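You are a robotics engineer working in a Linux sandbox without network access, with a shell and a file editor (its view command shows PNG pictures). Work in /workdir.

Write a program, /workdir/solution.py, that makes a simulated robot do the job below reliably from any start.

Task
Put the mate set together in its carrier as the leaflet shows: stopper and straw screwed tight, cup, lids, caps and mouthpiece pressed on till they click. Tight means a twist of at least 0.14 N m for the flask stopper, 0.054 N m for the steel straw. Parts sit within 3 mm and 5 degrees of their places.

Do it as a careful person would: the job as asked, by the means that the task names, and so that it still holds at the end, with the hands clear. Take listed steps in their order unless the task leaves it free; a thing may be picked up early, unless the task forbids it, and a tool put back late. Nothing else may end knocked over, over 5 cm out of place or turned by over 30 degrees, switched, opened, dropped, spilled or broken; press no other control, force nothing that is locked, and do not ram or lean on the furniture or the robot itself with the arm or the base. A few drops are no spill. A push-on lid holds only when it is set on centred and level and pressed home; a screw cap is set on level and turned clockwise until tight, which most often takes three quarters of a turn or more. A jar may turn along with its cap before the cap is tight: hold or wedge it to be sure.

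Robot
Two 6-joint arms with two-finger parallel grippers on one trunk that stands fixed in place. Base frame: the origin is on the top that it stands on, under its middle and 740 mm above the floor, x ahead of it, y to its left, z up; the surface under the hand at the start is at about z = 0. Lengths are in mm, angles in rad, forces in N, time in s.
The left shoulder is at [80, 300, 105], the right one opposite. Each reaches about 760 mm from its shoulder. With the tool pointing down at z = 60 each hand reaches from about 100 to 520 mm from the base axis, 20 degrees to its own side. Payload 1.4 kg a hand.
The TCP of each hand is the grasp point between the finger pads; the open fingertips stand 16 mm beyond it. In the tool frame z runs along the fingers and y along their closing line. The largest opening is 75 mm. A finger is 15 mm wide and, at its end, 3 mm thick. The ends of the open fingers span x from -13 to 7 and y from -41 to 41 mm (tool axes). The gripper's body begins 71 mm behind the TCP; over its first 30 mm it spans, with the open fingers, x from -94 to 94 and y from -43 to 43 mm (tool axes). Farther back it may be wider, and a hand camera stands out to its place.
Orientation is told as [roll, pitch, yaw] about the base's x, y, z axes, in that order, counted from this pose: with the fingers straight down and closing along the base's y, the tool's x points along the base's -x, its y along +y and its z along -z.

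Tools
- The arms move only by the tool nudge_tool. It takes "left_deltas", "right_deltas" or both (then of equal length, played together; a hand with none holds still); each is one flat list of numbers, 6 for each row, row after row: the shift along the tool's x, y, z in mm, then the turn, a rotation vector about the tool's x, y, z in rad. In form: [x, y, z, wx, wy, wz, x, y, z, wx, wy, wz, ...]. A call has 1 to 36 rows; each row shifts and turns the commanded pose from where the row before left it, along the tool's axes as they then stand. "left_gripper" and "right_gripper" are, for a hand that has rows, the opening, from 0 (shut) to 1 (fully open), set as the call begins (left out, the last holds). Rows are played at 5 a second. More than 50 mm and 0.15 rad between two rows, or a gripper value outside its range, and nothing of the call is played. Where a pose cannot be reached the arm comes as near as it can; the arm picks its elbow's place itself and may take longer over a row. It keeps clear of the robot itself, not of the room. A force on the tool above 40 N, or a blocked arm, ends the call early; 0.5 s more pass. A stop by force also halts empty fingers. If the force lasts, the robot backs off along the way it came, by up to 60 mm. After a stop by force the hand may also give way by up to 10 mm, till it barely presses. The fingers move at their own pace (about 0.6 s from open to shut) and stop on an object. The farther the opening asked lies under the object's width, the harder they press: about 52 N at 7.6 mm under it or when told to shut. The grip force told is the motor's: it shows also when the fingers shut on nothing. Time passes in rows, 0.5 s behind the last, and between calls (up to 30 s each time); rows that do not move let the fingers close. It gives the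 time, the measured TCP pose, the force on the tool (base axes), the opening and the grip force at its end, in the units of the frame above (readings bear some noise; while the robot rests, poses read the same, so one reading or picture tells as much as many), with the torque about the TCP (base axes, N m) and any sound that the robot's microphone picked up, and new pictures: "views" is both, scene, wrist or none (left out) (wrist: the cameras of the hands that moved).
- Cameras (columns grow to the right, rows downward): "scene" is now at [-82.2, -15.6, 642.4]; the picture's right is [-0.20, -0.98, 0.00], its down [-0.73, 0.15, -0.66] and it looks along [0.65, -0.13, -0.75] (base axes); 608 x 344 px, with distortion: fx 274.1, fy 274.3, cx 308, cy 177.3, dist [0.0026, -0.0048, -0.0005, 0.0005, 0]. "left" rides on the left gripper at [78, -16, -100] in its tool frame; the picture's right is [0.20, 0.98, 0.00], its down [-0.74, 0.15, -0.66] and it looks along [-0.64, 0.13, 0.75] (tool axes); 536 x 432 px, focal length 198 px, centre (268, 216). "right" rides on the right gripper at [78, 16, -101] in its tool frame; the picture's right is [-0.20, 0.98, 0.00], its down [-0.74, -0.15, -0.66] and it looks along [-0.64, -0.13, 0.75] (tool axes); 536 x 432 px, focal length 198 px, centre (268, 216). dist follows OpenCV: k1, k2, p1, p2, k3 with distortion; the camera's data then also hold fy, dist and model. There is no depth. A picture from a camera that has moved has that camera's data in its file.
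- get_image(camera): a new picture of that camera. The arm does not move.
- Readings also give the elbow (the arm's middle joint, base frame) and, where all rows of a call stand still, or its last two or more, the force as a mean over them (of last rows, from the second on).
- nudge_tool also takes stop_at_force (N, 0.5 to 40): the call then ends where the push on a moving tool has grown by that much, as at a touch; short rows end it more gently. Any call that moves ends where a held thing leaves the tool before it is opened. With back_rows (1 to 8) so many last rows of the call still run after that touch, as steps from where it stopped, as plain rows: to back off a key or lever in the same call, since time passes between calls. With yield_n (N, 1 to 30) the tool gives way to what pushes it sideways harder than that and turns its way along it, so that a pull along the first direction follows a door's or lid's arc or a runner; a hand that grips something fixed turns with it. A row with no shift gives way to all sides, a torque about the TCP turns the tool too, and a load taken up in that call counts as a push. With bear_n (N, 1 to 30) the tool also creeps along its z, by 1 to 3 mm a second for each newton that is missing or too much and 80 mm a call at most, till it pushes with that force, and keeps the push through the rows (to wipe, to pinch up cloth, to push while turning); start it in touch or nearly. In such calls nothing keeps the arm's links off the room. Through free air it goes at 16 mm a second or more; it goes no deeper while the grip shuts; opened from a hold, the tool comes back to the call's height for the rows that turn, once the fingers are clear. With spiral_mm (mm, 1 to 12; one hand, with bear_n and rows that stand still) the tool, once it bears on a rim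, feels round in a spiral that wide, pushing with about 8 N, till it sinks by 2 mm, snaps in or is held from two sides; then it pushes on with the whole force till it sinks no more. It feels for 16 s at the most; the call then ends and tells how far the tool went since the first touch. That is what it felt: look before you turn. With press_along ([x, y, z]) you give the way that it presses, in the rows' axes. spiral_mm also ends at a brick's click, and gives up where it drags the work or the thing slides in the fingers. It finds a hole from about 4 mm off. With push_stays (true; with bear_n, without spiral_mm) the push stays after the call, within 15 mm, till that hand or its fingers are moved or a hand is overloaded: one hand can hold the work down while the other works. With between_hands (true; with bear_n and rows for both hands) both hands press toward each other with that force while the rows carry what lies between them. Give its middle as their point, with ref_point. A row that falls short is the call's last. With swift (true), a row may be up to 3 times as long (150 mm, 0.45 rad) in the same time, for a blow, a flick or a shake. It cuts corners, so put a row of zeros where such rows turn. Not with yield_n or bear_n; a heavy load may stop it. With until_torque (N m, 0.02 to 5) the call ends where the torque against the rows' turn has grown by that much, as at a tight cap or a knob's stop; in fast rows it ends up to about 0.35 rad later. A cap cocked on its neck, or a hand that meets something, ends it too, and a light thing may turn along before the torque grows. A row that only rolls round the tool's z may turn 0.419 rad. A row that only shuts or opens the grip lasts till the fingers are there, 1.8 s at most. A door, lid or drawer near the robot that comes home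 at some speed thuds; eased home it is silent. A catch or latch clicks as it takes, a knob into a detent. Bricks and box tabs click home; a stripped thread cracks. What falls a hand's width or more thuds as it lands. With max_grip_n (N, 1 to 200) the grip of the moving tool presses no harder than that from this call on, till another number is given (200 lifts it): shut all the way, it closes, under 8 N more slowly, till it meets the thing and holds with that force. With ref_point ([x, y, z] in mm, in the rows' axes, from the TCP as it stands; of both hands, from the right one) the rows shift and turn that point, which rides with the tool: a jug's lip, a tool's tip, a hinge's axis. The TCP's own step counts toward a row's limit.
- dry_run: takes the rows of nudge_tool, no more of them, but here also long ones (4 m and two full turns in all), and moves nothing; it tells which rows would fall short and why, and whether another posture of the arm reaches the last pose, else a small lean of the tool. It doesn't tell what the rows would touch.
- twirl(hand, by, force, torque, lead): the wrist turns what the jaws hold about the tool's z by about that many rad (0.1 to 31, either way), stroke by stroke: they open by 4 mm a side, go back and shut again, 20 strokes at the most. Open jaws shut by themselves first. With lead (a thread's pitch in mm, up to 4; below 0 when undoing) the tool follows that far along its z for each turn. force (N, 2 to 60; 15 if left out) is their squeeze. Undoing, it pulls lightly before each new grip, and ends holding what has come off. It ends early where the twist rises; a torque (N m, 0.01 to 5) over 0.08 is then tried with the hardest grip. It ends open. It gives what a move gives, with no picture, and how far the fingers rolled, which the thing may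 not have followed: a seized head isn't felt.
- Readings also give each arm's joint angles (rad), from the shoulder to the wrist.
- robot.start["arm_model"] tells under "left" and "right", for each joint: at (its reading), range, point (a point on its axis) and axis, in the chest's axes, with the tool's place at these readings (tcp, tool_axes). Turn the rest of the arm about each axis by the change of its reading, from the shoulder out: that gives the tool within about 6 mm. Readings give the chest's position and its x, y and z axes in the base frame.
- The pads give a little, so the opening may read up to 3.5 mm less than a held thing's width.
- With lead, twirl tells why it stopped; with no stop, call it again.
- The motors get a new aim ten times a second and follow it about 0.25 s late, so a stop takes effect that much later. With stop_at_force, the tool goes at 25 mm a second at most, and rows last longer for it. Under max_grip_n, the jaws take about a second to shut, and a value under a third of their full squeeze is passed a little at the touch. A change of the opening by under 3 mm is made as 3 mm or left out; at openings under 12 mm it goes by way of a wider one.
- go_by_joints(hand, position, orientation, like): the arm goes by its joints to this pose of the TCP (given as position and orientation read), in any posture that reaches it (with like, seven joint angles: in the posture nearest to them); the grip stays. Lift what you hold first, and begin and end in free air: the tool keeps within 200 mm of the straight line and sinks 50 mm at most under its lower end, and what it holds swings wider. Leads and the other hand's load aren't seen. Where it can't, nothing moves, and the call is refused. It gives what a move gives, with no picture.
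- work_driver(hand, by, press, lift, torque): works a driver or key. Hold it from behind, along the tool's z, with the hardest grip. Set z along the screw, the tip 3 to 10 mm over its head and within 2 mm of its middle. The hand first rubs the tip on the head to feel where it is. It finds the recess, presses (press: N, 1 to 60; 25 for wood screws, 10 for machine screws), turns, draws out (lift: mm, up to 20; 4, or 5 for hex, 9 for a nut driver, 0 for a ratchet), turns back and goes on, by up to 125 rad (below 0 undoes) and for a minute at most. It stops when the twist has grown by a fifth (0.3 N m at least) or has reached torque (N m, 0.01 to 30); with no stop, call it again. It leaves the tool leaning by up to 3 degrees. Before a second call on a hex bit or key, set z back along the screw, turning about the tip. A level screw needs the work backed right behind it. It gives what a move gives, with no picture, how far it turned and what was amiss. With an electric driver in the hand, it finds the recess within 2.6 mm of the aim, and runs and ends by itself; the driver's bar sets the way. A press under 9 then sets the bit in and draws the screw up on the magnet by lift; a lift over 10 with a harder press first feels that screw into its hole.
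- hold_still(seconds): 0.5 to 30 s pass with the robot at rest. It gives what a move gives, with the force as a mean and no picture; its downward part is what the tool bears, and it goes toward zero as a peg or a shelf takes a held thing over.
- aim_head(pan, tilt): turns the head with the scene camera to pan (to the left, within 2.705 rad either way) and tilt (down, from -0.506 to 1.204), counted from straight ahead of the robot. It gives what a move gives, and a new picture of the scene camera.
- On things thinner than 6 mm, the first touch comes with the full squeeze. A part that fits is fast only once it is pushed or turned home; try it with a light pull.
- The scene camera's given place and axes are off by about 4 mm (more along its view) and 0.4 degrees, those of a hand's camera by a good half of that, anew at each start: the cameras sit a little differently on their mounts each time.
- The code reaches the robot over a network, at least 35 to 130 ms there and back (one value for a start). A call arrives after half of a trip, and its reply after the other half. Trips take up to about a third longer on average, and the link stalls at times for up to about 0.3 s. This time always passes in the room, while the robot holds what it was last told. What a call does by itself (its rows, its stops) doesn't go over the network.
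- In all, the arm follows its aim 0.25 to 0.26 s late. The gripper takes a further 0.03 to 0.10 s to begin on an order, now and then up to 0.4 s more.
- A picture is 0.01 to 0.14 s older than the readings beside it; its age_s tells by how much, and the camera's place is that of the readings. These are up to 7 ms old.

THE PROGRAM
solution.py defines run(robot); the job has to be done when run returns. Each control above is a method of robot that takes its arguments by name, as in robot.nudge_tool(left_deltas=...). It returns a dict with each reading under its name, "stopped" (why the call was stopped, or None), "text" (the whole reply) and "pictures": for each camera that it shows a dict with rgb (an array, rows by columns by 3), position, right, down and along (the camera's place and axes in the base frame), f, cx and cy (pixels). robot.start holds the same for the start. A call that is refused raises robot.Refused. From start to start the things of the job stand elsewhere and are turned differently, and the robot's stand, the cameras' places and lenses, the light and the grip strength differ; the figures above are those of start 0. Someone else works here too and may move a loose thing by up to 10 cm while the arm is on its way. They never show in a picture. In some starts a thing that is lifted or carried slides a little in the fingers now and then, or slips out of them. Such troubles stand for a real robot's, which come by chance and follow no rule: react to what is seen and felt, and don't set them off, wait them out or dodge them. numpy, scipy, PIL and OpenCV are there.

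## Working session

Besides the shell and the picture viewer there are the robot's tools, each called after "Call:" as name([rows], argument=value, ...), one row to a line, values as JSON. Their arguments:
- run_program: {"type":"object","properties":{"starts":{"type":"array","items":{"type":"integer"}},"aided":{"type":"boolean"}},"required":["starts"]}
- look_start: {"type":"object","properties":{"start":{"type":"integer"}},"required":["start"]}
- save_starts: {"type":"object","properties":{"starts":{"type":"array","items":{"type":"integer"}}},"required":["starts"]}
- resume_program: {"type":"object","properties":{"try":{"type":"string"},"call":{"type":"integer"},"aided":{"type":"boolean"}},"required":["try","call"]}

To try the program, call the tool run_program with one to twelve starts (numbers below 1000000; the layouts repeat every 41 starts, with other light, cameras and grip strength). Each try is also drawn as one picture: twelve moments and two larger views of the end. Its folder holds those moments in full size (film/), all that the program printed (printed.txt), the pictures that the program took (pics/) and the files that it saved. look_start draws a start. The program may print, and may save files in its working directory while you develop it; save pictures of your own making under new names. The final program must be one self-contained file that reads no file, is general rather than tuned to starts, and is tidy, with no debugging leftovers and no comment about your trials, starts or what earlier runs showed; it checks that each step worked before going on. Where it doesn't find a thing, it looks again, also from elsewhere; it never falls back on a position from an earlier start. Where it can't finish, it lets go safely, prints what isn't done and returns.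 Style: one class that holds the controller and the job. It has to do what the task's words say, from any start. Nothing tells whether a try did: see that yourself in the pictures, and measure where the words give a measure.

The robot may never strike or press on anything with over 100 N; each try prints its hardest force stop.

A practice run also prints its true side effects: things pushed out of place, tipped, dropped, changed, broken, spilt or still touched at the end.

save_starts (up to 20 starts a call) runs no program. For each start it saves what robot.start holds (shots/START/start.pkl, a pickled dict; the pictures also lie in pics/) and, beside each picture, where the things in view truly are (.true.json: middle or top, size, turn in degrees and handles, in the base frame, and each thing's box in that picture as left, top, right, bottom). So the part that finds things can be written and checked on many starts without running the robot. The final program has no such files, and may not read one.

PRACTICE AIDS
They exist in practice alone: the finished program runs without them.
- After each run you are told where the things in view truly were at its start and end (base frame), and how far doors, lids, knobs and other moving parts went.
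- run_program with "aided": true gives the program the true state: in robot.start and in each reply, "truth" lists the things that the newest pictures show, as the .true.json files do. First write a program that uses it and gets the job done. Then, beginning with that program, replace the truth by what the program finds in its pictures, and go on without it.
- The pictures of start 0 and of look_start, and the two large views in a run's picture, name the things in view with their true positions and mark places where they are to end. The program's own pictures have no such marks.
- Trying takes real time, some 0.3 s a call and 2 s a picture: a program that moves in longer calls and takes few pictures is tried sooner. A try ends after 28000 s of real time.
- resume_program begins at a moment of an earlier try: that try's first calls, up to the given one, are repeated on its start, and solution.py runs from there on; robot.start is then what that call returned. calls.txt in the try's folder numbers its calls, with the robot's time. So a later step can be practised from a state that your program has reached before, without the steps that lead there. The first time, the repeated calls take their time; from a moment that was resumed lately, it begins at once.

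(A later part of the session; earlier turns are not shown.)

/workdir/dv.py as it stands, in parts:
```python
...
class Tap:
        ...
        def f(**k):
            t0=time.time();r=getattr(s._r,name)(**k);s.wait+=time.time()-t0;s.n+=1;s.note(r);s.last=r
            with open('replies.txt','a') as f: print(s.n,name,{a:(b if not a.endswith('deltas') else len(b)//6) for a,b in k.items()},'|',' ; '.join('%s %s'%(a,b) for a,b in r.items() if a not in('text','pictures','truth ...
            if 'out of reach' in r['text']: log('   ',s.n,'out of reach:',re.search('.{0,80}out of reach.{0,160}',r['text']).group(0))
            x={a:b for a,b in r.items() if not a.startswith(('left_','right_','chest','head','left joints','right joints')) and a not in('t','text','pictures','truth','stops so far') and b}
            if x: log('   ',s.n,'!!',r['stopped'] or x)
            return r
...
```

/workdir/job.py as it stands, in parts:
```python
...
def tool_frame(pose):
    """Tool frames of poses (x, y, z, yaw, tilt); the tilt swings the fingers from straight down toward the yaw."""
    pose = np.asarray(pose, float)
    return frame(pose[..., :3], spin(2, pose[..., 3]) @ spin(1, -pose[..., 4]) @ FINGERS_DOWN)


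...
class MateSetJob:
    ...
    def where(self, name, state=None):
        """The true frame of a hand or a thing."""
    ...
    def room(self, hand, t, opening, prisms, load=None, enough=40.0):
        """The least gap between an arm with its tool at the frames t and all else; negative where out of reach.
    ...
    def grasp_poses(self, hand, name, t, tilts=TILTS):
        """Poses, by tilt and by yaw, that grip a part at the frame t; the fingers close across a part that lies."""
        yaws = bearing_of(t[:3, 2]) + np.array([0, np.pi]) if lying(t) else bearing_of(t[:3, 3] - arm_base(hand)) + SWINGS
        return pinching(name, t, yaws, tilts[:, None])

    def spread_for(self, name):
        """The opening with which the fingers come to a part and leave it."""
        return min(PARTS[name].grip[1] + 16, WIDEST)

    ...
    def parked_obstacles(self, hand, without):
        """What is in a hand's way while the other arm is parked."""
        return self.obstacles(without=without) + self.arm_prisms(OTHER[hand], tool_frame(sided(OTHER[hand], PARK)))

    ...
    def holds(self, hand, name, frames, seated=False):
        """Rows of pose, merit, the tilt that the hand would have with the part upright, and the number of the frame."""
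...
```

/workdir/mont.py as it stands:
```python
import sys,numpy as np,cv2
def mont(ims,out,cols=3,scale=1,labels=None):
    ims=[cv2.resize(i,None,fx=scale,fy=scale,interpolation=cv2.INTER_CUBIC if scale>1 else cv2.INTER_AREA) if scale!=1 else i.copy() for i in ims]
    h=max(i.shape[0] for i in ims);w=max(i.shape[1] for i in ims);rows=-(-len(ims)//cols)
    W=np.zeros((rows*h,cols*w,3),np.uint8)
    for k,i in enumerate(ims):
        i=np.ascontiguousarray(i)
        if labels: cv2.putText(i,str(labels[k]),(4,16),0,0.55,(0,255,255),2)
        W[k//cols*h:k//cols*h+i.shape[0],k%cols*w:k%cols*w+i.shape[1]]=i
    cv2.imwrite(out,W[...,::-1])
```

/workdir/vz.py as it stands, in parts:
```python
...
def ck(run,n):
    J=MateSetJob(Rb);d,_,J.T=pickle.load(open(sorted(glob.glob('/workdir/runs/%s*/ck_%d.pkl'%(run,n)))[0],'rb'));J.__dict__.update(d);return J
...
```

```bash
cd /workdir; for s in 0 1 2 3 4 6; do echo "== $s"; grep -E "DROP|RESULT|FAILED|BUG|identify|NONE|Trace" runs/033_start$s/log.txt | cut -c1-170 | sed 's/  */ /g'; done
```

```text
== 0
33 DROP mouthpiece
47 FAILED travel no clear way for the right hand
 67 identify mouthpiece 3 views [(46, 90, 36), (21, 90, -150), (-8, 90, 8)] mouthpiece yaw -57 z -2 tilt 90 xy [141.0, 66.0]
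DROPPED mouthpiece yaw -57 z -2 tilt 90 xy [141.0, 66.0]
 105 identify mouthpiece 3 views [(37, 0, 0), (12, 180, -14), (-8, 90, 138)] mouthpiece yaw -178 z 0 tilt 0 xy [261.0, 237.0]
107 RESULT mouthpiece yaw -178 z 0 tilt 0 xy [261.0, 237.0] 
107 DROP sugar tin
121 FAILED travel no clear way for the right hand
 142 identify sugar tin 3 views [(67, 180, 3), (-5, 0, 0), (-96, 90, 2)] sugar tin yaw -133 z 0 tilt 180 xy [125.0, 63.0]
DROPPED sugar tin yaw -133 z 0 tilt 180 xy [125.0, 63.0]
 176 identify sugar tin 3 views [(125, 90, 113), (37, 90, -68), (-13, 90, -68)] sugar tin yaw 23 z -1 tilt 90 xy [367.0, 345.0]
206 RESULT sugar tin yaw -113 z 0 tilt 0 xy [198.0, 146.0] 
206 DROP yellow cap
 239 identify yellow cap 3 views [(57, 90, -75), (42, 90, 104), (11, 90, -156)] yellow cap yaw 14 z 0 tilt 89 xy [280.0, 95.0]
DROPPED yellow cap yaw 14 z 0 tilt 89 xy [280.0, 95.0]
 239 plan NONE
239 FAILED right no way to bring the yellow cap to its place
DROPPED yellow cap yaw 14 z 0 tilt 89 xy [280.0, 95.0]
 242 plan NONE
242 FAILED right no way to bring the yellow cap to its place
DROPPED yellow cap yaw 14 z 0 tilt 89 xy [280.0, 95.0]
 245 plan NONE
245 FAILED right no way to bring the yellow cap to its place
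249 RESULT yellow cap yaw 14 z 0 tilt 89 xy [280.0, 95.0] 
249 DROP stopper
262 FAILED travel no clear way for the left hand
 279 identify stopper 3 views [(-9, 90, -23), (-10, 90, -24), (-16, 90, 171)] lost stopper yaw -69 z -9 tilt 76 xy [437.0, 211.0]
 286 identify stopper 3 views [(-13, 180, 0), (-21, 90, -30), (-25, 90, 178)] lost stopper yaw -69 z -9 tilt 76 xy [437.0, 211.0]
 292 identify stopper 3 views [(-54, 90, 116), (-61, 180, -3), (-76, 90, -158)] lost stopper yaw -69 z -9 tilt 76 xy [437.0, 211.0]
 305 identify stopper 3 views [(-63, 0, 0), (-74, 0, 0), (-75, 0, 0)] lost stopper yaw -69 z -9 tilt 76 xy [437.0, 211.0]
 315 identify stopper 3 views [(-48, 0, 0), (-54, 0, 0), (-57, 0, 0)] lost stopper yaw -69 z -9 tilt 76 xy [437.0, 211.0]
 324 identify stopper 3 views [(5, 90, 167), (-4, 90, -4), (-6, 90, -3)] lost stopper yaw -69 z -9 tilt 76 xy [437.0, 211.0]
 334 identify stopper 3 views [(-14, 180, 17), (-15, 90, 179), (-22, 90, -13)] lost stopper yaw -69 z -9 tilt 76 xy [437.0, 211.0]
 340 identify stopper 3 views [(21, 90, -11), (20, 90, -3), (15, 90, 174)] stopper yaw -69 z -9 tilt 76 xy [437.0, 211.0]
DROPPED stopper yaw -69 z -9 tilt 76 xy [437.0, 211.0]
 375 identify stopper 3 views [(-25, 180, 13), (-31, 90, -113), (-46, 90, -16)] lost stopper yaw 43 z -5 tilt 76 xy [239.0, 343.0]
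 381 identify stopper 3 views [(-39, 180, -17), (-52, 90, 80), (-59, 90, -94)] lost stopper yaw 43 z -5 tilt 76 xy [239.0, 343.0]
 387 identify stopper 3 views [(-56, 180, -7), (-57, 90, 74), (-68, 90, 90)] lost stopper yaw 43 z -5 tilt 76 xy [239.0, 343.0]
 398 identify stopper 3 views [] lost stopper yaw 43 z -5 tilt 76 xy [239.0, 343.0]
 411 identify stopper 3 views [(-49, 180, -13), (-54, 90, -87), (-56, 90, -81)] lost stopper yaw 43 z -5 tilt 76 xy [239.0, 343.0]
 417 identify stopper 3 views [(-49, 0, 0), (-68, 0, 0), (-74, 0, 0)] lost stopper yaw 43 z -5 tilt 76 xy [239.0, 343.0]
453 FAILED right the stopper is not to be found
 465 identify stopper 3 views [(-21, 90, -116), (-26, 180, -7), (-33, 90, 48)] lost stopper yaw 43 z -5 tilt 76 xy [239.0, 343.0]
 471 identify stopper 3 views [(-21, 180, -20), (-34, 90, 102), (-34, 90, 3)] lost stopper yaw 43 z -5 tilt 76 xy [239.0, 343.0]
 477 identify stopper 3 views [(-37, 180, 7), (-38, 90, 80), (-42, 90, -6)] lost stopper yaw 43 z -5 tilt 76 xy [239.0, 343.0]
 486 identify stopper 3 views [(-43, 0, 0), (-93, 0, 0), (-96, 0, 0)] lost stopper yaw 43 z -5 tilt 76 xy [239.0, 343.0]
 492 identify stopper 3 views [] lost stopper yaw 43 z -5 tilt 76 xy [239.0, 343.0]
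 498 identify stopper 3 views [(-39, 0, 0)] lost stopper yaw 43 z -5 tilt 76 xy [239.0, 343.0]
 518 identify stopper 3 views [(-51, 90, -96), (-60, 180, -3), (-60, 90, -135)] lost stopper yaw 43 z -5 tilt 76 xy [239.0, 343.0]
 540 identify stopper 0 views [] lost stopper yaw 43 z -5 tilt 76 xy [239.0, 343.0]
 545 identify stopper 2 views [(-47, 0, 0), (-52, 0, 0), (-58, 0, 0)] lost stopper yaw 43 z -5 tilt 76 xy [239.0, 343.0]
 551 identify stopper 2 views [(-38, 90, 16), (-39, 90, -81), (-40, 180, 17)] lost stopper yaw 43 z -5 tilt 76 xy [239.0, 343.0]
553 FAILED right the stopper is not to be found
 565 identify stopper 3 views [(-28, 180, -13), (-39, 90, -6), (-40, 0, 0)] lost stopper yaw 43 z -5 tilt 76 xy [239.0, 343.0]
 571 identify stopper 3 views [(-46, 90, 112), (-49, 90, -158), (-52, 180, -13)] lost stopper yaw 43 z -5 tilt 76 xy [239.0, 343.0]
 577 identify stopper 3 views [(-33, 0, 0), (-39, 180, -20), (-39, 90, 74)] lost stopper yaw 43 z -5 tilt 76 xy [239.0, 343.0]
 585 identify stopper 3 views [(-41, 90, 135), (-61, 180, -3), (-80, 0, 0)] lost stopper yaw 43 z -5 tilt 76 xy [239.0, 343.0]
 591 identify stopper 3 views [] lost stopper yaw 43 z -5 tilt 76 xy [239.0, 343.0]
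 618 identify stopper 0 views [] lost stopper yaw 43 z -5 tilt 76 xy [239.0, 343.0]
637 FAILED right the stopper is not to be found
641 RESULT stopper yaw 43 z -5 tilt 76 xy [239.0, 343.0] lost stopper:14
641 DROP green lid
 678 identify green lid 3 views [(109, 0, 0), (-37, 90, -23), (-38, 128, -13)] green lid yaw -87 z 0 tilt 0 xy [484.0, 206.0]
DROPPED green lid yaw -87 z 0 tilt 0 xy [484.0, 206.0]
680 RESULT green lid yaw -87 z 0 tilt 0 xy [484.0, 206.0] stopper:14
== 1
33 DROP filter
49 FAILED drop the filter slipped out of the fingers
 61 identify filter 3 views [(51, 0, 0), (48, 0, 0), (40, 0, 0)] filter yaw 89 z 0 tilt 0 xy [514.0, -54.0]
105 DROP straw
123 FAILED travel no clear way for the right hand
 141 identify straw 3 views [(70, 90, -129), (3, 90, 49), (-67, 0, 0)] straw yaw -39 z -1 tilt 90 xy [352.0, 88.0]
DROPPED straw yaw -39 z -1 tilt 90 xy [352.0, 88.0]
158 FAILED right the left hand was stopped on its way
 171 identify straw 3 views [(73, 90, -125), (4, 90, 55), (-86, 90, 102)] straw yaw -34 z -3 tilt 90 xy [330.0, 80.0]
DROPPED straw yaw -34 z -3 tilt 90 xy [330.0, 80.0]
208 RESULT straw yaw 5 z 61 tilt 0 xy [144.0, -47.0] 
208 DROP flask
 243 identify flask 3 views [(125, 90, 144), (61, 90, -36), (49, 90, 144)] flask yaw -126 z -6 tilt 90 xy [318.0, 110.0]
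DROPPED flask yaw -126 z -6 tilt 90 xy [318.0, 110.0]
 284 identify flask 3 views [(155, 90, 45), (35, 90, -135), (-82, 90, -42)] flask yaw 135 z -5 tilt 90 xy [393.0, 118.0]
 324 identify flask 3 views [(161, 0, 0), (-56, 90, -89), (-90, 90, -89)] flask yaw 84 z 0 tilt 0 xy [277.0, 122.0]
326 RESULT flask yaw 84 z 0 tilt 0 xy [277.0, 122.0] 
326 DROP green cap
343 FAILED travel no clear way for the left hand
 361 identify green cap 3 views [] lost green cap yaw -44 z -5 tilt 90 xy [509.0, -22.0]
 370 identify green cap 3 views [(33, 90, 49), (32, 90, -134), (11, 90, 111)] green cap yaw -44 z -5 tilt 90 xy [509.0, -22.0]
DROPPED green cap yaw -44 z -5 tilt 90 xy [509.0, -22.0]
 370 plan NONE
370 FAILED right no way to bring the green cap to its place
DROPPED green cap yaw -44 z -5 tilt 90 xy [509.0, -22.0]
 373 plan NONE
373 FAILED right no way to bring the green cap to its place
DROPPED green cap yaw -44 z -5 tilt 90 xy [509.0, -22.0]
 376 plan NONE
376 FAILED right no way to bring the green cap to its place
381 RESULT green cap yaw -44 z -5 tilt 90 xy [509.0, -22.0] 
381 DROP steel cup
395 FAILED travel no clear way for the left hand
 413 identify steel cup 3 views [(100, 0, 0), (-69, 0, 0), (-81, 90, -114)] steel cup yaw 125 z 0 tilt 0 xy [531.0, 71.0]
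DROPPED steel cup yaw 125 z 0 tilt 0 xy [531.0, 71.0]
415 RESULT steel cup yaw 125 z 0 tilt 0 xy [531.0, 71.0] 
== 2
 33 identify filter 3 views [(77, 0, 0), (43, 0, 0), (35, 0, 0)] filter yaw -117 z 0 tilt 0 xy [523.0, 55.0]
33 DROP yellow lid
 68 identify yellow lid 3 views [(76, 122, -27), (5, 122, -18), (-10, 122, 142)] yellow lid yaw -70 z -19 tilt 124 xy [130.0, -29.0]
DROPPED yellow lid yaw -70 z -19 tilt 124 xy [130.0, -29.0]
 68 plan NONE
68 FAILED right no way to bring the yellow lid to its place
DROPPED yellow lid yaw -70 z -19 tilt 124 xy [130.0, -29.0]
 112 identify yellow lid 3 views [(86, 0, 0), (-7, 122, 137), (-15, 122, 93)] yellow lid yaw 132 z 0 tilt 0 xy [198.0, -103.0]
115 RESULT yellow lid yaw 132 z 0 tilt 0 xy [198.0, -103.0] 
115 DROP mate cup
 150 identify mate cup 3 views [(-1, 90, -113), (-44, 90, 72), (-67, 180, 2)] lost mate cup yaw 173 z -12 tilt 84 xy [171.0, -22.0]
 157 identify mate cup 3 views [(-23, 90, -109), (-64, 180, 0), (-69, 90, -56)] lost mate cup yaw 173 z -12 tilt 84 xy [171.0, -22.0]
 188 identify mate cup 3 views [(71, 90, -115), (-17, 90, 69), (-19, 90, -93)] mate cup yaw 173 z -12 tilt 84 xy [171.0, -22.0]
DROPPED mate cup yaw 173 z -12 tilt 84 xy [171.0, -22.0]
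193 FAILED right the mate cup is not where it was
DROPPED mate cup yaw 173 z -12 tilt 84 xy [171.0, -22.0]
224 RESULT mate cup yaw 79 z 0 tilt 0 xy [258.0, -267.0] 
224 DROP yerba tin
 260 identify yerba tin 3 views [(156, 90, 121), (34, 90, -58), (-14, 90, 122)] yerba tin yaw 31 z -4 tilt 90 xy [234.0, 8.0]
DROPPED yerba tin yaw 31 z -4 tilt 90 xy [234.0, 8.0]
292 RESULT yerba tin yaw 39 z 0 tilt 0 xy [200.0, 29.0] 
292 DROP mouthpiece
 327 identify mouthpiece 3 views [] lost mouthpiece yaw -52 z -2 tilt 90 xy [52.0, 33.0]
 350 identify mouthpiece 3 views [(38, 90, 36), (0, 90, 68), (-1, 90, 8)] mouthpiece yaw -52 z -2 tilt 90 xy [52.0, 33.0]
DROPPED mouthpiece yaw -52 z -2 tilt 90 xy [52.0, 33.0]
 350 plan NONE
350 FAILED right no way to bring the mouthpiece to its place
DROPPED mouthpiece yaw -52 z -2 tilt 90 xy [52.0, 33.0]
 353 plan NONE
353 FAILED right no way to bring the mouthpiece to its place
DROPPED mouthpiece yaw -52 z -2 tilt 90 xy [52.0, 33.0]
 356 plan NONE
356 FAILED right no way to bring the mouthpiece to its place
361 RESULT mouthpiece yaw -52 z -2 tilt 90 xy [52.0, 33.0] 
361 DROP sugar tin
 398 identify sugar tin 3 views [(118, 90, -110), (-7, 90, 71), (-51, 90, -94)] sugar tin yaw 162 z -8 tilt 90 xy [184.0, 102.0]
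DROPPED sugar tin yaw 162 z -8 tilt 90 xy [184.0, 102.0]
 435 identify sugar tin 3 views [(145, 90, -113), (-8, 90, 68), (-67, 90, -93)] sugar tin yaw 157 z -8 tilt 90 xy [191.0, 189.0]
466 RESULT sugar tin yaw -41 z 0 tilt 0 xy [348.0, -360.0] 
== 3
33 DROP yellow cap
47 FAILED drop the fingers missed the yellow cap
50 DROP stopper
67 FAILED travel no clear way for the right hand
67 FAILED travel no clear way for the right hand
 87 identify stopper 2 views [(45, 180, -7), (3, 90, 113), (0, 90, 112)] stopper yaw 162 z 0 tilt 180 xy [506.0, 147.0]
DROPPED stopper yaw 162 z 0 tilt 180 xy [506.0, 147.0]
90 FAILED right the stopper is not where it was
DROPPED stopper yaw 162 z 0 tilt 180 xy [506.0, 147.0]
 93 plan NONE
93 FAILED right no way to bring the stopper to its place
DROPPED stopper yaw 162 z 0 tilt 180 xy [506.0, 147.0]
98 FAILED right the stopper is not where it was
102 RESULT stopper yaw 162 z 0 tilt 180 xy [506.0, 147.0] lost yellow cap:86
102 DROP green lid
 137 identify green lid 3 views [(92, 0, 0), (-23, 90, -32), (-31, 90, 0)] green lid yaw 53 z 0 tilt 0 xy [524.0, -45.0]
DROPPED green lid yaw 53 z 0 tilt 0 xy [524.0, -45.0]
139 RESULT green lid yaw 53 z 0 tilt 0 xy [524.0, -45.0] yellow cap:86
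139 DROP filter
155 FAILED travel no clear way for the right hand
 173 identify filter 3 views [(42, 86, -105), (31, 86, -94), (27, 86, 83)] filter yaw -103 z -3 tilt 86 xy [477.0, -16.0]
DROPPED filter yaw -103 z -3 tilt 86 xy [477.0, -16.0]
203 RESULT filter yaw 95 z 0 tilt 0 xy [470.0, -152.0] yellow cap:86
248 DROP straw
266 FAILED travel no clear way for the right hand
266 FAILED travel no clear way for the right hand
 284 identify straw 3 views [(80, 90, -161), (6, 90, 19), (-25, 90, -177)] straw yaw -71 z -3 tilt 90 xy [476.0, -147.0]
DROPPED straw yaw -71 z -3 tilt 90 xy [476.0, -147.0]
 324 identify straw 3 views [(92, 90, -68), (6, 90, 114), (-30, 90, -85)] straw yaw 23 z -3 tilt 90 xy [464.0, -138.0]
359 RESULT straw yaw -136 z 61 tilt 0 xy [170.0, -138.0] yellow cap:87
== 4
33 DROP flask
 72 identify flask 3 views [(165, 90, 113), (69, 90, -67), (3, 90, 113)] flask yaw 23 z -11 tilt 90 xy [248.0, -161.0]
DROPPED flask yaw 23 z -11 tilt 90 xy [248.0, -161.0]
 111 identify flask 3 views [(180, 0, 0), (-58, 90, 123), (-72, 90, -165)] flask yaw 21 z 0 tilt 0 xy [251.0, -194.0]
114 RESULT flask yaw 21 z 0 tilt 0 xy [251.0, -194.0] filter:14
114 DROP green cap
 148 identify green cap 2 views [(35, 180, -7), (21, 0, 0), (6, 90, -115)] green cap yaw -91 z 0 tilt 180 xy [219.0, -237.0]
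DROPPED green cap yaw -91 z 0 tilt 180 xy [219.0, -237.0]
 148 plan NONE
148 FAILED right no way to bring the green cap to its place
DROPPED green cap yaw -91 z 0 tilt 180 xy [219.0, -237.0]
 193 identify green cap 3 views [(57, 90, 92), (45, 90, -88), (42, 90, -87)] green cap yaw -180 z -5 tilt 90 xy [377.0, -274.0]
222 RESULT green cap yaw 155 z 0 tilt 0 xy [439.0, -272.0] 
222 DROP steel cup
 256 identify steel cup 3 views [(83, 180, 8), (4, 0, 0), (-57, 90, -101)] steel cup yaw -89 z -6 tilt 143 xy [496.0, 496.0]
DROPPED steel cup yaw -89 z -6 tilt 143 xy [496.0, 496.0]
 294 identify steel cup 3 views [(97, 90, -91), (86, 90, -91), (-4, 90, 93)] steel cup yaw 0 z -6 tilt 90 xy [288.0, 326.0]
329 RESULT steel cup yaw -13 z 0 tilt 0 xy [377.0, -361.0] 
329 DROP yellow lid
343 FAILED travel no clear way for the right hand
343 FAILED travel no clear way for the right hand
 363 identify yellow lid 3 views [(97, 0, 0), (-19, 122, 101), (-24, 90, -15)] yellow lid yaw 179 z 0 tilt 0 xy [493.0, 324.0]
DROPPED yellow lid yaw 179 z 0 tilt 0 xy [493.0, 324.0]
365 RESULT yellow lid yaw 179 z 0 tilt 0 xy [493.0, 324.0] 
365 DROP mate cup
381 FAILED travel no clear way for the right hand
381 FAILED travel no clear way for the right hand
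 401 identify mate cup 3 views [(41, 90, -101), (-14, 90, -93), (-42, 180, 5)] mate cup yaw -5 z -15 tilt 84 xy [313.0, 261.0]
DROPPED mate cup yaw -5 z -15 tilt 84 xy [313.0, 261.0]
406 FAILED right a thing was moved
DROPPED mate cup yaw -5 z -15 tilt 84 xy [313.0, 261.0]
442 RESULT mate cup yaw 94 z 0 tilt 0 xy [409.0, -183.0] 
== 6
33 DROP green lid
50 FAILED travel no clear way for the right hand
 70 identify green lid 3 views [(94, 0, 0), (-37, 180, 15), (-37, 128, 137)] green lid yaw -111 z 0 tilt 0 xy [321.0, 287.0]
DROPPED green lid yaw -111 z 0 tilt 0 xy [321.0, 287.0]
72 RESULT green lid yaw -111 z 0 tilt 0 xy [321.0, 287.0] 
72 DROP filter
 106 identify filter 3 views [(70, 86, -105), (70, 86, -105), (33, 86, -94)] filter yaw -105 z -3 tilt 86 xy [240.0, 93.0]
DROPPED filter yaw -105 z -3 tilt 86 xy [240.0, 93.0]
137 RESULT filter yaw 124 z 0 tilt 1 xy [199.0, -149.0] 
188 DROP straw
 223 identify straw 3 views [(-21, 90, 26), (-26, 90, 110), (-41, 90, -60)] lost straw yaw -39 z -2 tilt 90 xy [376.0, 112.0]
 229 identify straw 3 views [(92, 90, -129), (21, 90, 54), (-8, 90, 38)] straw yaw -39 z -2 tilt 90 xy [376.0, 112.0]
DROPPED straw yaw -39 z -2 tilt 90 xy [376.0, 112.0]
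300 RESULT straw yaw 0 z 61 tilt 0 xy [396.0, -18.0] 
300 DROP flask
 337 identify flask 2 views [(115, 90, 108), (50, 90, -72), (24, 90, 108)] flask yaw -162 z -7 tilt 90 xy [172.0, -181.0]
DROPPED flask yaw -162 z -7 tilt 90 xy [172.0, -181.0]
381 RESULT flask yaw 62 z 0 tilt 0 xy [292.0, -297.0] 
381 DROP green cap
 416 identify green cap 3 views [(58, 90, -134), (37, 90, 46), (10, 0, 0)] green cap yaw 140 z -6 tilt 87 xy [427.0, 304.0]
DROPPED green cap yaw 140 z -6 tilt 87 xy [427.0, 304.0]
 452 identify green cap 3 views [(58, 0, 0), (38, 180, 3), (-4, 90, 180)] green cap yaw 124 z 0 tilt 0 xy [168.0, 122.0]
455 RESULT green cap yaw 124 z 0 tilt 0 xy [168.0, 122.0] 
```

```bash
cd /workdir && cat lg.sh vz.py | head -40; ./lg.sh 033_start1 33 61 | cut -c1-230; ./lg.sh 033_start1 141 160 | cut -c1-230
```

```text
#!/bin/bash
# lg.sh RUN [from] [to]
grep -v -e settle -e "{'stops so far': [0-9]*}" /workdir/runs/$1/log.txt | awk -v a=${2:-0} -v b=${3:-99999} '{n=($1=="CK")?last:$1+0; if($1!="CK" && n>0) last=n; if(last>=a && last<=b) print}' | sed 's/^ *//' | cut -c1-${W:-170}
"""vz.py RUN a b name [cols] [half]: crops round a thing, with the state's outline before the fit, and the truth"""
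import sys,glob
from dv import *
from mont import mont
class Rb: start=pickle.load(open('/workdir/shots/0/start.pkl','rb'));Refused=Exception
def state(f):
    d,raw,T=pickle.load(open(f,'rb'));J=MateSetJob(Rb);J.__dict__.update(d)
    p=dict(raw);p['rgb']=cv2.imdecode(raw['rgb'],1);cam=f[:-4].split('_')[-1];v=new_view(cam,p)
    if cam in HANDS: v.mount=J.mounts[cam]
    J.pin(v);J.T=T;v.rgb=p['rgb'];return J,v
def files(run,a,b):
    d=sorted(glob.glob('/workdir/runs/%s*'%run))[0]
    return [f for f in sorted(glob.glob(d+'/s[0-9]*.pkl')) if a<=int(f.split('/')[-1][1:5])<=b]
def ck(run,n):
    J=MateSetJob(Rb);d,_,J.T=pickle.load(open(sorted(glob.glob('/workdir/runs/%s*/ck_%d.pkl'%(run,n)))[0],'rb'));J.__dict__.update(d);return J
if __name__=='__main__':
    name=sys.argv[4];cols=int(sys.argv[5]) if len(sys.argv)>5 else 5;h=int(sys.argv[6]) if len(sys.argv)>6 else 50;ims=[];L=[]
    for f in files(sys.argv[1],int(sys.argv[2]),int(sys.argv[3])):
        J,v=state(f)
        if name not in J.things: continue
        c=to_local(v.lens,to_world(J.where(name),[[0,0,SHAPES[name].height/2]]))
        if not in_picture(v,c)[0]: continue
        c=pixels(v,c)[0];k=150/h;M=np.array([[k,0,150-k*c[0]],[0,k,150-k*c[1]]]);im=cv2.warpAffine(v.rgb,M,(300,300),flags=cv2.INTER_CUBIC)
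        F=J.fit(v,name)
        if F:
            for p,a in zip(F.trace.at,F.agreeing): cv2.circle(im,tuple((M@[*p,1]).round().astype(int).tolist()),1,(0,255,0) if a>.5 else (255,0,0),-1)
        if v.camera in HANDS: im=im[::-1,::-1].copy()
        ims.append(im);L.append(f.split('/')[-1][2:-4]+(' %.2f'%F.support if F else '')+(' t%d'%J.T[name]['tilt'] if name in J.T else ''))
    mont(ims,'v/a.png',cols,1,L)
33 found filter 
survey 
CK survey call 33 109s wait 61 cpu 23 t 107 rss 328
33 DROP filter
48 !! stopped in row 4 (right hand): the held thing left the tool; the commanded pose is now the measured one
49 LOST filter filter yaw 89 z 0 tilt 0 xy [514.0, -54.0]
49 FAILED drop the filter slipped out of the fingers
50 relocated filter by 0 filter yaw 89 z 0 tilt 0 xy [514.0, -54.0] [516.68 -52.12]
CK recover call 51 134s wait 84 cpu 26 t 140 rss 328
51 ASSEMBLE filter
55 SEARCH filter filter yaw 89 z 0 tilt 0 xy [514.0, -54.0]
61 relocated filter by 1 filter yaw 89 z 0 tilt 0 xy [514.0, -54.0] [514.67 -52.43]
61 identify filter 3 views [(51, 0, 0), (48, 0, 0), (40, 0, 0)]  filter yaw 89 z 0 tilt 0 xy [514.0, -54.0]
61 found filter 
141 relocated straw by 3 straw yaw -39 z -1 tilt 90 xy [352.0, 88.0] [392.49 138.11]
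141 identify straw 3 views [(70, 90, -129), (3, 90, 49), (-67, 0, 0)]  straw yaw -39 z -1 tilt 90 xy [352.0, 88.0]
141 found straw 
DROPPED straw yaw -39 z -1 tilt 90 xy [352.0, 88.0]
141 plan left merit 8.6 [343.32  77.24  18.51  -2.25  -0.3 ] [140.47 -36.55 135.83  -1.13   1.3 ] filter 0.1s
157 picked F[-0.  0. -1.] T[-0.01 -0.02 -0.01] op 14.0 g 29 straw yaw -39 z 33 tilt 90 xy [353.0, 87.0] pinch [-0.6 -0.3 73.9]
158 !! stopped in row 8 (left hand): the held thing left the tool; the commanded pose is now the measured one
158 FAILED right the left hand was stopped on its way
159 relocated straw by 0 straw yaw -34 z -3 tilt 90 xy [330.0, 80.0] [355.17 125.03]
CK recover call 160 355s wait 279 cpu 49 t 400 rss 329
```

```bash
cd /workdir && python vz.py 033_start3 80 98 stopper 5 45 && cp v/a.png v/b.png && python vz.py 033_start0 340 376 stopper 5 45; grep -n '"stopper"' -A4 src/20_shapes.py | head -20; grep -n "^def " src/20_shapes.py
```

```text
152:    "stopper": shape(
153-        [(0, 0, "black"), (15.3, 0, "black"), (15.3, 13, "black"), (18.7, 13, "black"), (18.7, 26.5, "black"), (17.5, 30, "black"),
154-         (7.9, 30, "red"), (7.9, 30.6, "red"), (0, 30.6)], probe=("red", (0, 0, 30), (8, 8), 0)),
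155-    "green cap": cap("green", 13.35, 9.7),
156-    "yellow cap": cap("yellow", 11, 7.2),
--
174:         ("sugar tin", "yellow lid", "yellow cap"), ("stopper",), ("steel cup",), ("filter",), ("mouthpiece",))
175-LANDMARKS = [name for group in ALIKE[:-3] for name in group]
176-SURE, FOUND, SEEN, GONE = 0.72, 0.6, 0.3, 0.22
177-TOUR = np.array([[330, 200, 250, -0.6, 0.5], [330, 90, 250, -1.3, 0.55], [380, 260, 250, 0.35, 0.62], [290, 480, 250, 0.55, 0.5]])
178-PARK = np.array([180, 670, 310, 1.25, 0.85])
7:def edge_samples(points, tangents, normals, inward, stuffs, marked):
13:def ring_samples(before, at, after, stuffs, centre=(0, 0, 0)):
24:def block_samples(points, stuff, pitch):
40:def border_samples(path, normal, stuffs, pitch):
50:def patch_samples(t, length, width, stuffs, pitch):
56:def planes_of(points):
60:def shape(outline=(), blocks=(), stuff="any", marks=(), pitch=9.0, prisms=None, probe=None):
79:def plate(planes, outline):
84:def tin(colour, radius, height, label, bore):
91:def lid(colour, radius, shoulder, spout):
97:def socket(bore, depth, stuff):
102:def cap(colour, radius, bore):
107:def open_fingers(side):
182:def contours(form, eye):
204:def behind_planes(planes, eye, points):
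212:def behind_shape(form, eye, points):
```

View /workdir/v/b.png

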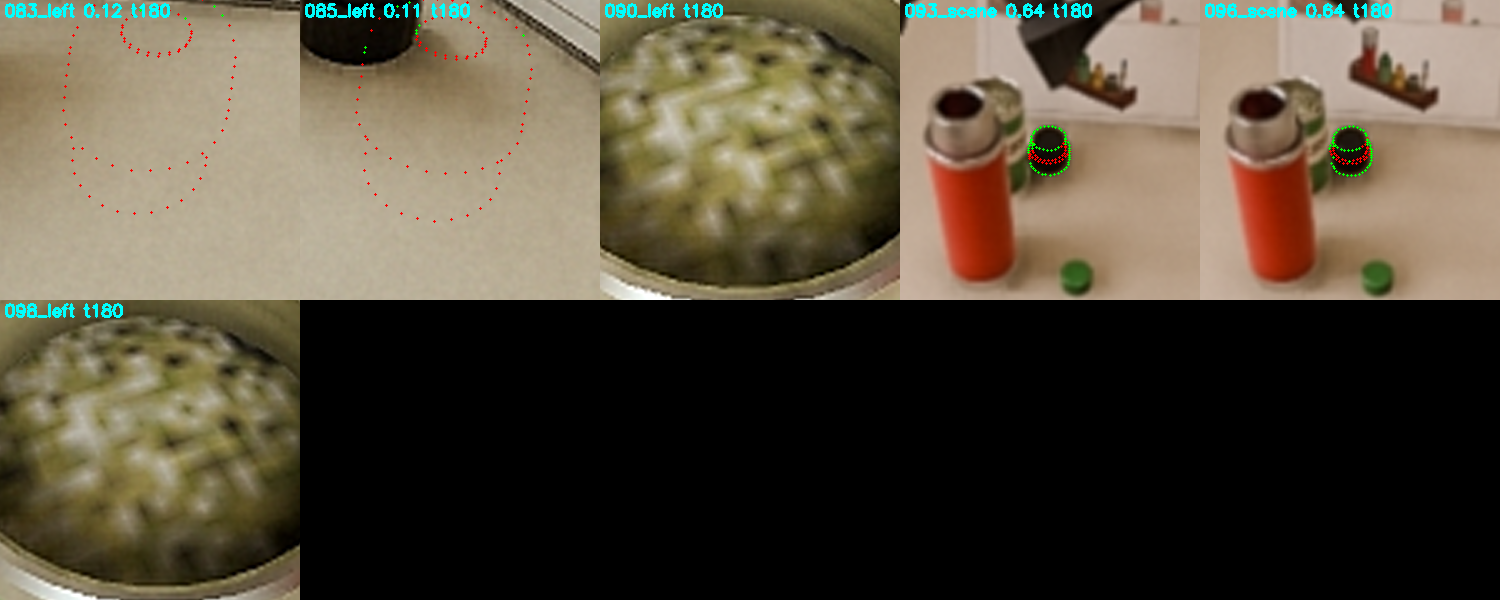

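View /workdir/v/a.png

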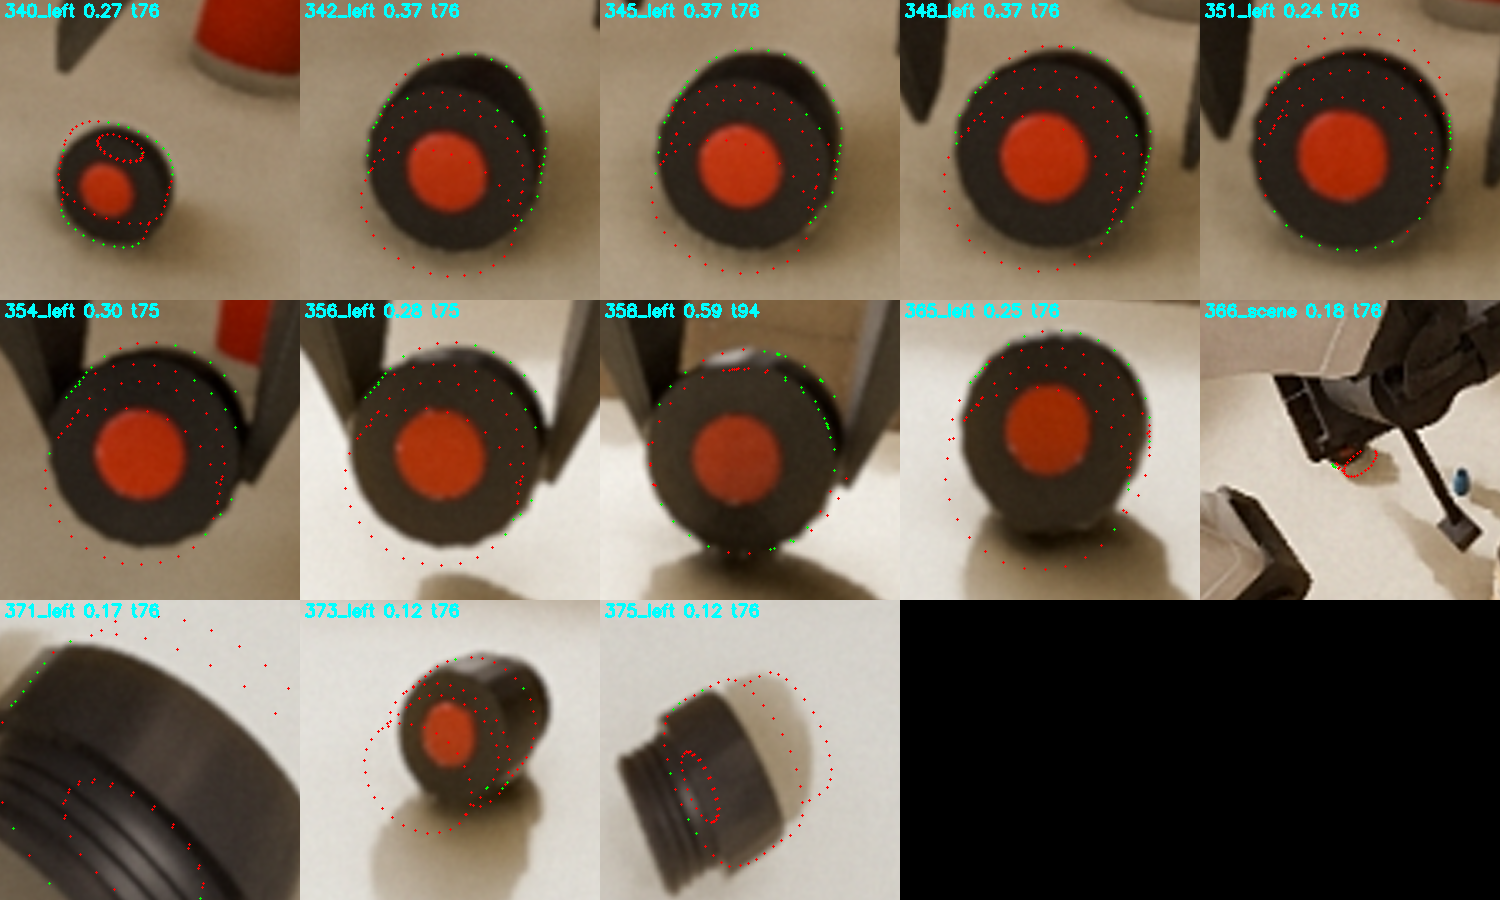

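```bash
cd /workdir && grep -n "def prism_gaps" -A22 src/10_geometry.py; grep -n "def prism(" -A4 src/10_geometry.py; sed -n 118,180p src/20_shapes.py
```

```text
214:def prism_gaps(centres, radii, girths, prisms, enough):
215-    """Gaps, up to enough, between balls and the nearest prism; a girth sweeps a ball round a level circle."""
216-    points = centres.reshape(-1, 3)
217-    radii, girths = (np.broadcast_to(v, centres.shape[:-1]).ravel() for v in (radii, girths))
218-    gaps = np.full(len(points), enough, float)
219-    prisms = np.reshape(prisms, (-1, 9))
220-    reach = radii + girths + enough
221-    low, high = points.T - reach, points.T + reach
222-    span = np.hypot(prisms[:, 4], prisms[:, 5]) + prisms[:, 6]
223-    first, last = np.c_[prisms[:, :2] - span[:, None], prisms[:, 7]], np.c_[prisms[:, :2] + span[:, None], prisms[:, 8]]
224-    for k in np.flatnonzero((first < high.max(1)).all(1) & (last > low.min(1)).all(1)):
225-        near = np.flatnonzero((low[2] < last[k, 2]) & (low[1] < last[k, 1]) & (high[1] > first[k, 1])
226-                              & (low[0] < last[k, 0]) & (high[0] > first[k, 0]))
227-        if len(near):
228-            x, y, cos, sin, length, width, rounding, foot, top = prisms[k]
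229-            dx, dy, z = (points[near] - [x, y, 0]).T
230-            along, across = np.abs(dx * cos + dy * sin) - length, np.abs(dy * cos - dx * sin) - width
231-            level = np.hypot(np.maximum(along, 0), np.maximum(across, 0)) + np.minimum(np.maximum(along, across), 0)
232-            level, height = level - rounding - girths[near], np.maximum(z - top, foot - z)
233-            gap = np.hypot(np.maximum(level, 0), np.maximum(height, 0)) + np.minimum(np.maximum(level, height), 0)
234-            gaps[near] = np.minimum(gaps[near], gap - radii[near])
235-    return gaps.reshape(centres.shape[:-1])
236-
209:def prism(x, y, top, radius=0.0, length=0.0, width=0.0, yaw=0.0, foot=-1000.0):
210-    """An upright obstacle whose plan is a rectangle of these half sides, grown by the radius."""
211-    return [x, y, np.cos(yaw), np.sin(yaw), length, width, radius, foot, top]
212-
213-
    return shape(marks=marks)


DECK, SLOT = 36.1, 146.5
POCKETS = {"flask": (-124.8, 30.1), "yerba tin": (-46.4, 28.0), "sugar tin": (24.1, 23.1), "mate cup": (92.6, 25.7)}
YAWS = {"leaflet": (-2.1, -1.0)}
SHEET = frame([0, -94.5, 1], spin(0, 63.2 * DEG))
SHAPES = {
    "carrier": shape(
        blocks=[corners([-171, -47.8, 0], [171, 47.8, DECK])]
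        + [plate((171 * end, 182 * end), [(47.8, 0), (47.8, 59), (36, 73)]) for end in (1, -1)],
        marks=[ring_samples((r + 1, DECK), (r, DECK), (r, 0), ("teak", "any"), (x, 0, 0)) for x, r in POCKETS.values()]
        + [patch_samples(frame([SLOT, 0, DECK]), 5.4, 12.4, ("any", "teak"), 3.5)],
        stuff="teak", pitch=11, probe=("teak", (0, 0, 25), (190, 55), 0),
        prisms=[prism(0, 0, DECK, 0, 182, 48), prism(176.5, 0, 74, 0, 5.5, 48), prism(-176.5, 0, 74, 0, 5.5, 48)]),
    "leaflet": shape(
        blocks=[to_world(SHEET, corners([-210, 0, -2], [210, 295, 0]))], stuff="white", pitch=30, probe=("teak", (101, -73, 44), (95, 24), 0),
        marks=[patch_samples(SHEET @ frame([101, 48, 0]), 92, 24, ("teak", "white"), 9)],
        prisms=[prism(0, 0.25 * z, z + 30, 0, 210, 97 - 0.25 * z) for z in range(0, 260, 30)]),
    "holder": shape(
        blocks=[corners([-29.8, -74.4, 0], [29.8, 74.4, 29.6])], stuff="pine", probe=("pine", (0, 0, 18), (34, 80), 0),
        marks=[patch_samples(frame([0, 49.8, 29.6]), 5.8, 12.8, ("black", "pine"), 3)], prisms=[prism(0, 0, 30, 0, 30, 75)]),
    "flask": shape(
        [(0, 0, "steel"), (28.8, 0, "steel"), (28.8, 13.9, "red"), (28.8, 149.6, "steel"), (28.8, 155.8, "steel"),
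         (22.4, 155.8, "steel"), (22.4, 182.8, "steel"), (20.4, 184.7, "steel"), (17, 184.7, "mirror"), (17, 150, "any"), (0, 150)],
        probe=("red", (0, 0, 70), (28, 28), 29)),
    "yerba tin": tin("green", 27, 99.5, (44, 76), 24),
    "sugar tin": tin("yellow", 22, 77.6, (34.6, 58.5), 19.6),
    "mate cup": shape(
        [(0, 0, "olive"), (23.7, 0, "olive"), (23.8, 24, "olive"), (26.9, 36, "olive"), (28.3, 48, "olive"), (28.2, 60, "olive"),
         (26.2, 75.4, "steel"), (26.5, 85.4, "steel"), (24.5, 87.4, "steel"), (21.3, 87.4, "mirror"), (21.3, 30, "any"), (0, 30)],
        probe=("olive", (0, 0, 40), (26, 26), 27)),
    "green lid": lid("green", 26.9, 14.6, 9.45),
    "yellow lid": lid("yellow", 22, 12.1, 6.95),
    "stopper": shape(
        [(0, 0, "black"), (15.3, 0, "black"), (15.3, 13, "black"), (18.7, 13, "black"), (18.7, 26.5, "black"), (17.5, 30, "black"),
         (7.9, 30, "red"), (7.9, 30.6, "red"), (0, 30.6)], probe=("red", (0, 0, 30), (8, 8), 0)),
    "green cap": cap("green", 13.35, 9.7),
    "yellow cap": cap("yellow", 11, 7.2),
    "steel cup": shape(
        socket(23, 45, "black") + [(29, 0, "black"), (29, 3.8, "steel"), (29, 48.2, "steel"), (26, 52.6, "mirror"), (0, 52.6)],
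        probe=("edge", (0, 0, 51), (27.5, 27.5), 0)),
    "filter": shape(
        [(0, 38, "steel"), (6.95, 38, "steel"), (6.95, 50.8, "steel"), (6.1, 51.6, "steel"), (4.05, 51.6, "black"), (4.05, 42, "any"), (0, 42)],
        blocks=[np.r_[plate((-3.2, 3.2), [(7.7, 0), (11.3, 4.9), (11.3, 29.5), (6, 38)]),
                      plate((-4.2, 4.2), [(7.2, 1), (10.3, 5.2), (10.3, 29.2), (5.5, 37)])]],
        stuff="steel", pitch=4, probe=("speck", (0, 0, 51), (5, 5), 0)),
    "straw": shape(
        [(0, 0, "steel"), (3.95, 0, "steel"), (3.95, 65.3, "brass"), (7.2, 68.8, "brass"), (7.2, 86.9, "brass"), (3.95, 89.9, "steel"),
         (3.95, 111.7, "brass"), (5.9, 111.7, "brass"), (5.9, 114.8, "brass"), (3.95, 114.8, "steel"), (3.95, 126.5, "steel"),
         (3, 127.5, "steel"), (0, 127.5)], probe=("brass", (0, 0, 78), (7, 7), 7)),
    "mouthpiece": shape(socket(4.2, 12, "blue") + [(6.75, 0, "blue"), (6.75, 16.1, "blue"), (5, 24, "steel"), (0, 24)],
                        probe=("blue", (0, 0, 12), (7, 7), 0)),
    **{hand: open_fingers(side) for hand, side in HANDS.items()}}
STORED = {"straw": frame([0, 0, 8]), "mouthpiece": frame([0, -50, 30])}
ALIKE = (("carrier",), ("flask",), ("leaflet",), ("holder",), ("mate cup",), ("yerba tin", "green lid", "green cap"),
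         ("sugar tin", "yellow lid", "yellow cap"), ("stopper",), ("steel cup",), ("filter",), ("mouthpiece",))
LANDMARKS = [name for group in ALIKE[:-3] for name in group]
SURE, FOUND, SEEN, GONE = 0.72, 0.6, 0.3, 0.22
TOUR = np.array([[330, 200, 250, -0.6, 0.5], [330, 90, 250, -1.3, 0.55], [380, 260, 250, 0.35, 0.62], [290, 480, 250, 0.55, 0.5]])
PARK = np.array([180, 670, 310, 1.25, 0.85])
TABLE = np.array([[x, y, 20] for x in range(130, 680, 60) for y in range(-690, 700, 60)], float)
```

```bash
cd /workdir && ls runs/033_start1/ck_3[67]* runs/033_start0/ck_24* runs/033_start4/ck_1[45]* runs/033_start2/ck_[67]?.pkl; cat > /tmp/t.py <<'E'
import sys;sys.path.insert(0,'/workdir')
from vz import *
import glob
for run,lo,name in [('033_start1',370,'green cap'),('033_start0',239,'yellow cap')]:
    n=min(k for k in [int(f.split('_')[-1][:-4]) for f in glob.glob('runs/%s/ck_*'%run)] if k>=lo);J=ck(run,n);t=J.where(name)
    for c in (6,0):
        J.caution=c
        for h in HANDS:
            poses=J.grasp_poses(h,name,t,ALL_TILTS);pr=np.array(J.parked_obstacles(h,[name]))
            r=[J.room(h,tool_frame(poses+[0,0,z,0,0]),J.spread_for(name),pr,enough=14) for z in (0,LIFT)]
            r0=J.room(h,tool_frame(poses),J.spread_for(name),[],enough=14)
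            print(run,c,h,len(J.holds(h,name,[t])))
            for k in range(2):
                if r0[:,k].max()>0: print('  yaw %.1f'%poses[0,k,3],'free',r0[::2,k].clip(-9,99).round().astype(int),'with',r[0][::2,k].clip(-9,99).round().astype(int))
E
python /tmp/t.py
```

```text
runs/033_start0/ck_241.pkl
runs/033_start0/ck_244.pkl
runs/033_start0/ck_247.pkl
runs/033_start0/ck_249.pkl
runs/033_start1/ck_372.pkl
runs/033_start1/ck_375.pkl
runs/033_start1/ck_378.pkl
runs/033_start2/ck_70.pkl
runs/033_start4/ck_150.pkl
033_start1 6 left 0
033_start1 6 right 0
  yaw 0.9 free [-9 -9 -9 -9 -9 -9 -9 14 14  8 -9 -9 -9] with [-9 -9 -9 -9 -9 -9 -9 -9 -9 -9 -9 -9 -9]
033_start1 0 left 0
033_start1 0 right 0
  yaw 0.9 free [-9 -9 -9 -9 -9 -9 -9 14 14 14 -9 -9 -9] with [-9 -9 -9 -9 -9 -9 -9 -9 -9 -9 -9 -9 -9]
033_start0 6 left 0
  yaw -1.3 free [-9 -9 -9 14 14 14 14 14 14  5 -9 -9 -9] with [-9 -9 -9 -9 -9 -5 -9 -9 -9 -9 -9 -9 -9]
033_start0 6 right 0
  yaw 1.8 free [-9 -9 -9 -9 -9 14 14 14 14  5 -9 -9 -9] with [-9 -9 -9 -9 -9 -9 -9 -9 -7 -9 -9 -9 -9]
033_start0 0 left 0
  yaw -1.3 free [-9 -9 -6 14 14 14 14 14 14 11 -9 -9 -9] with [-9 -9 -6 -9 -9 -3 -9 -9 -9 -9 -9 -9 -9]
033_start0 0 right 0
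  yaw 1.8 free [-9 -9 -9 -9 -9 14 14 14 14 11 -9 -9 -9] with [-9 -9 -9 -9 -9 -9 -9 -9 -7 -9 -9 -9 -9]
```

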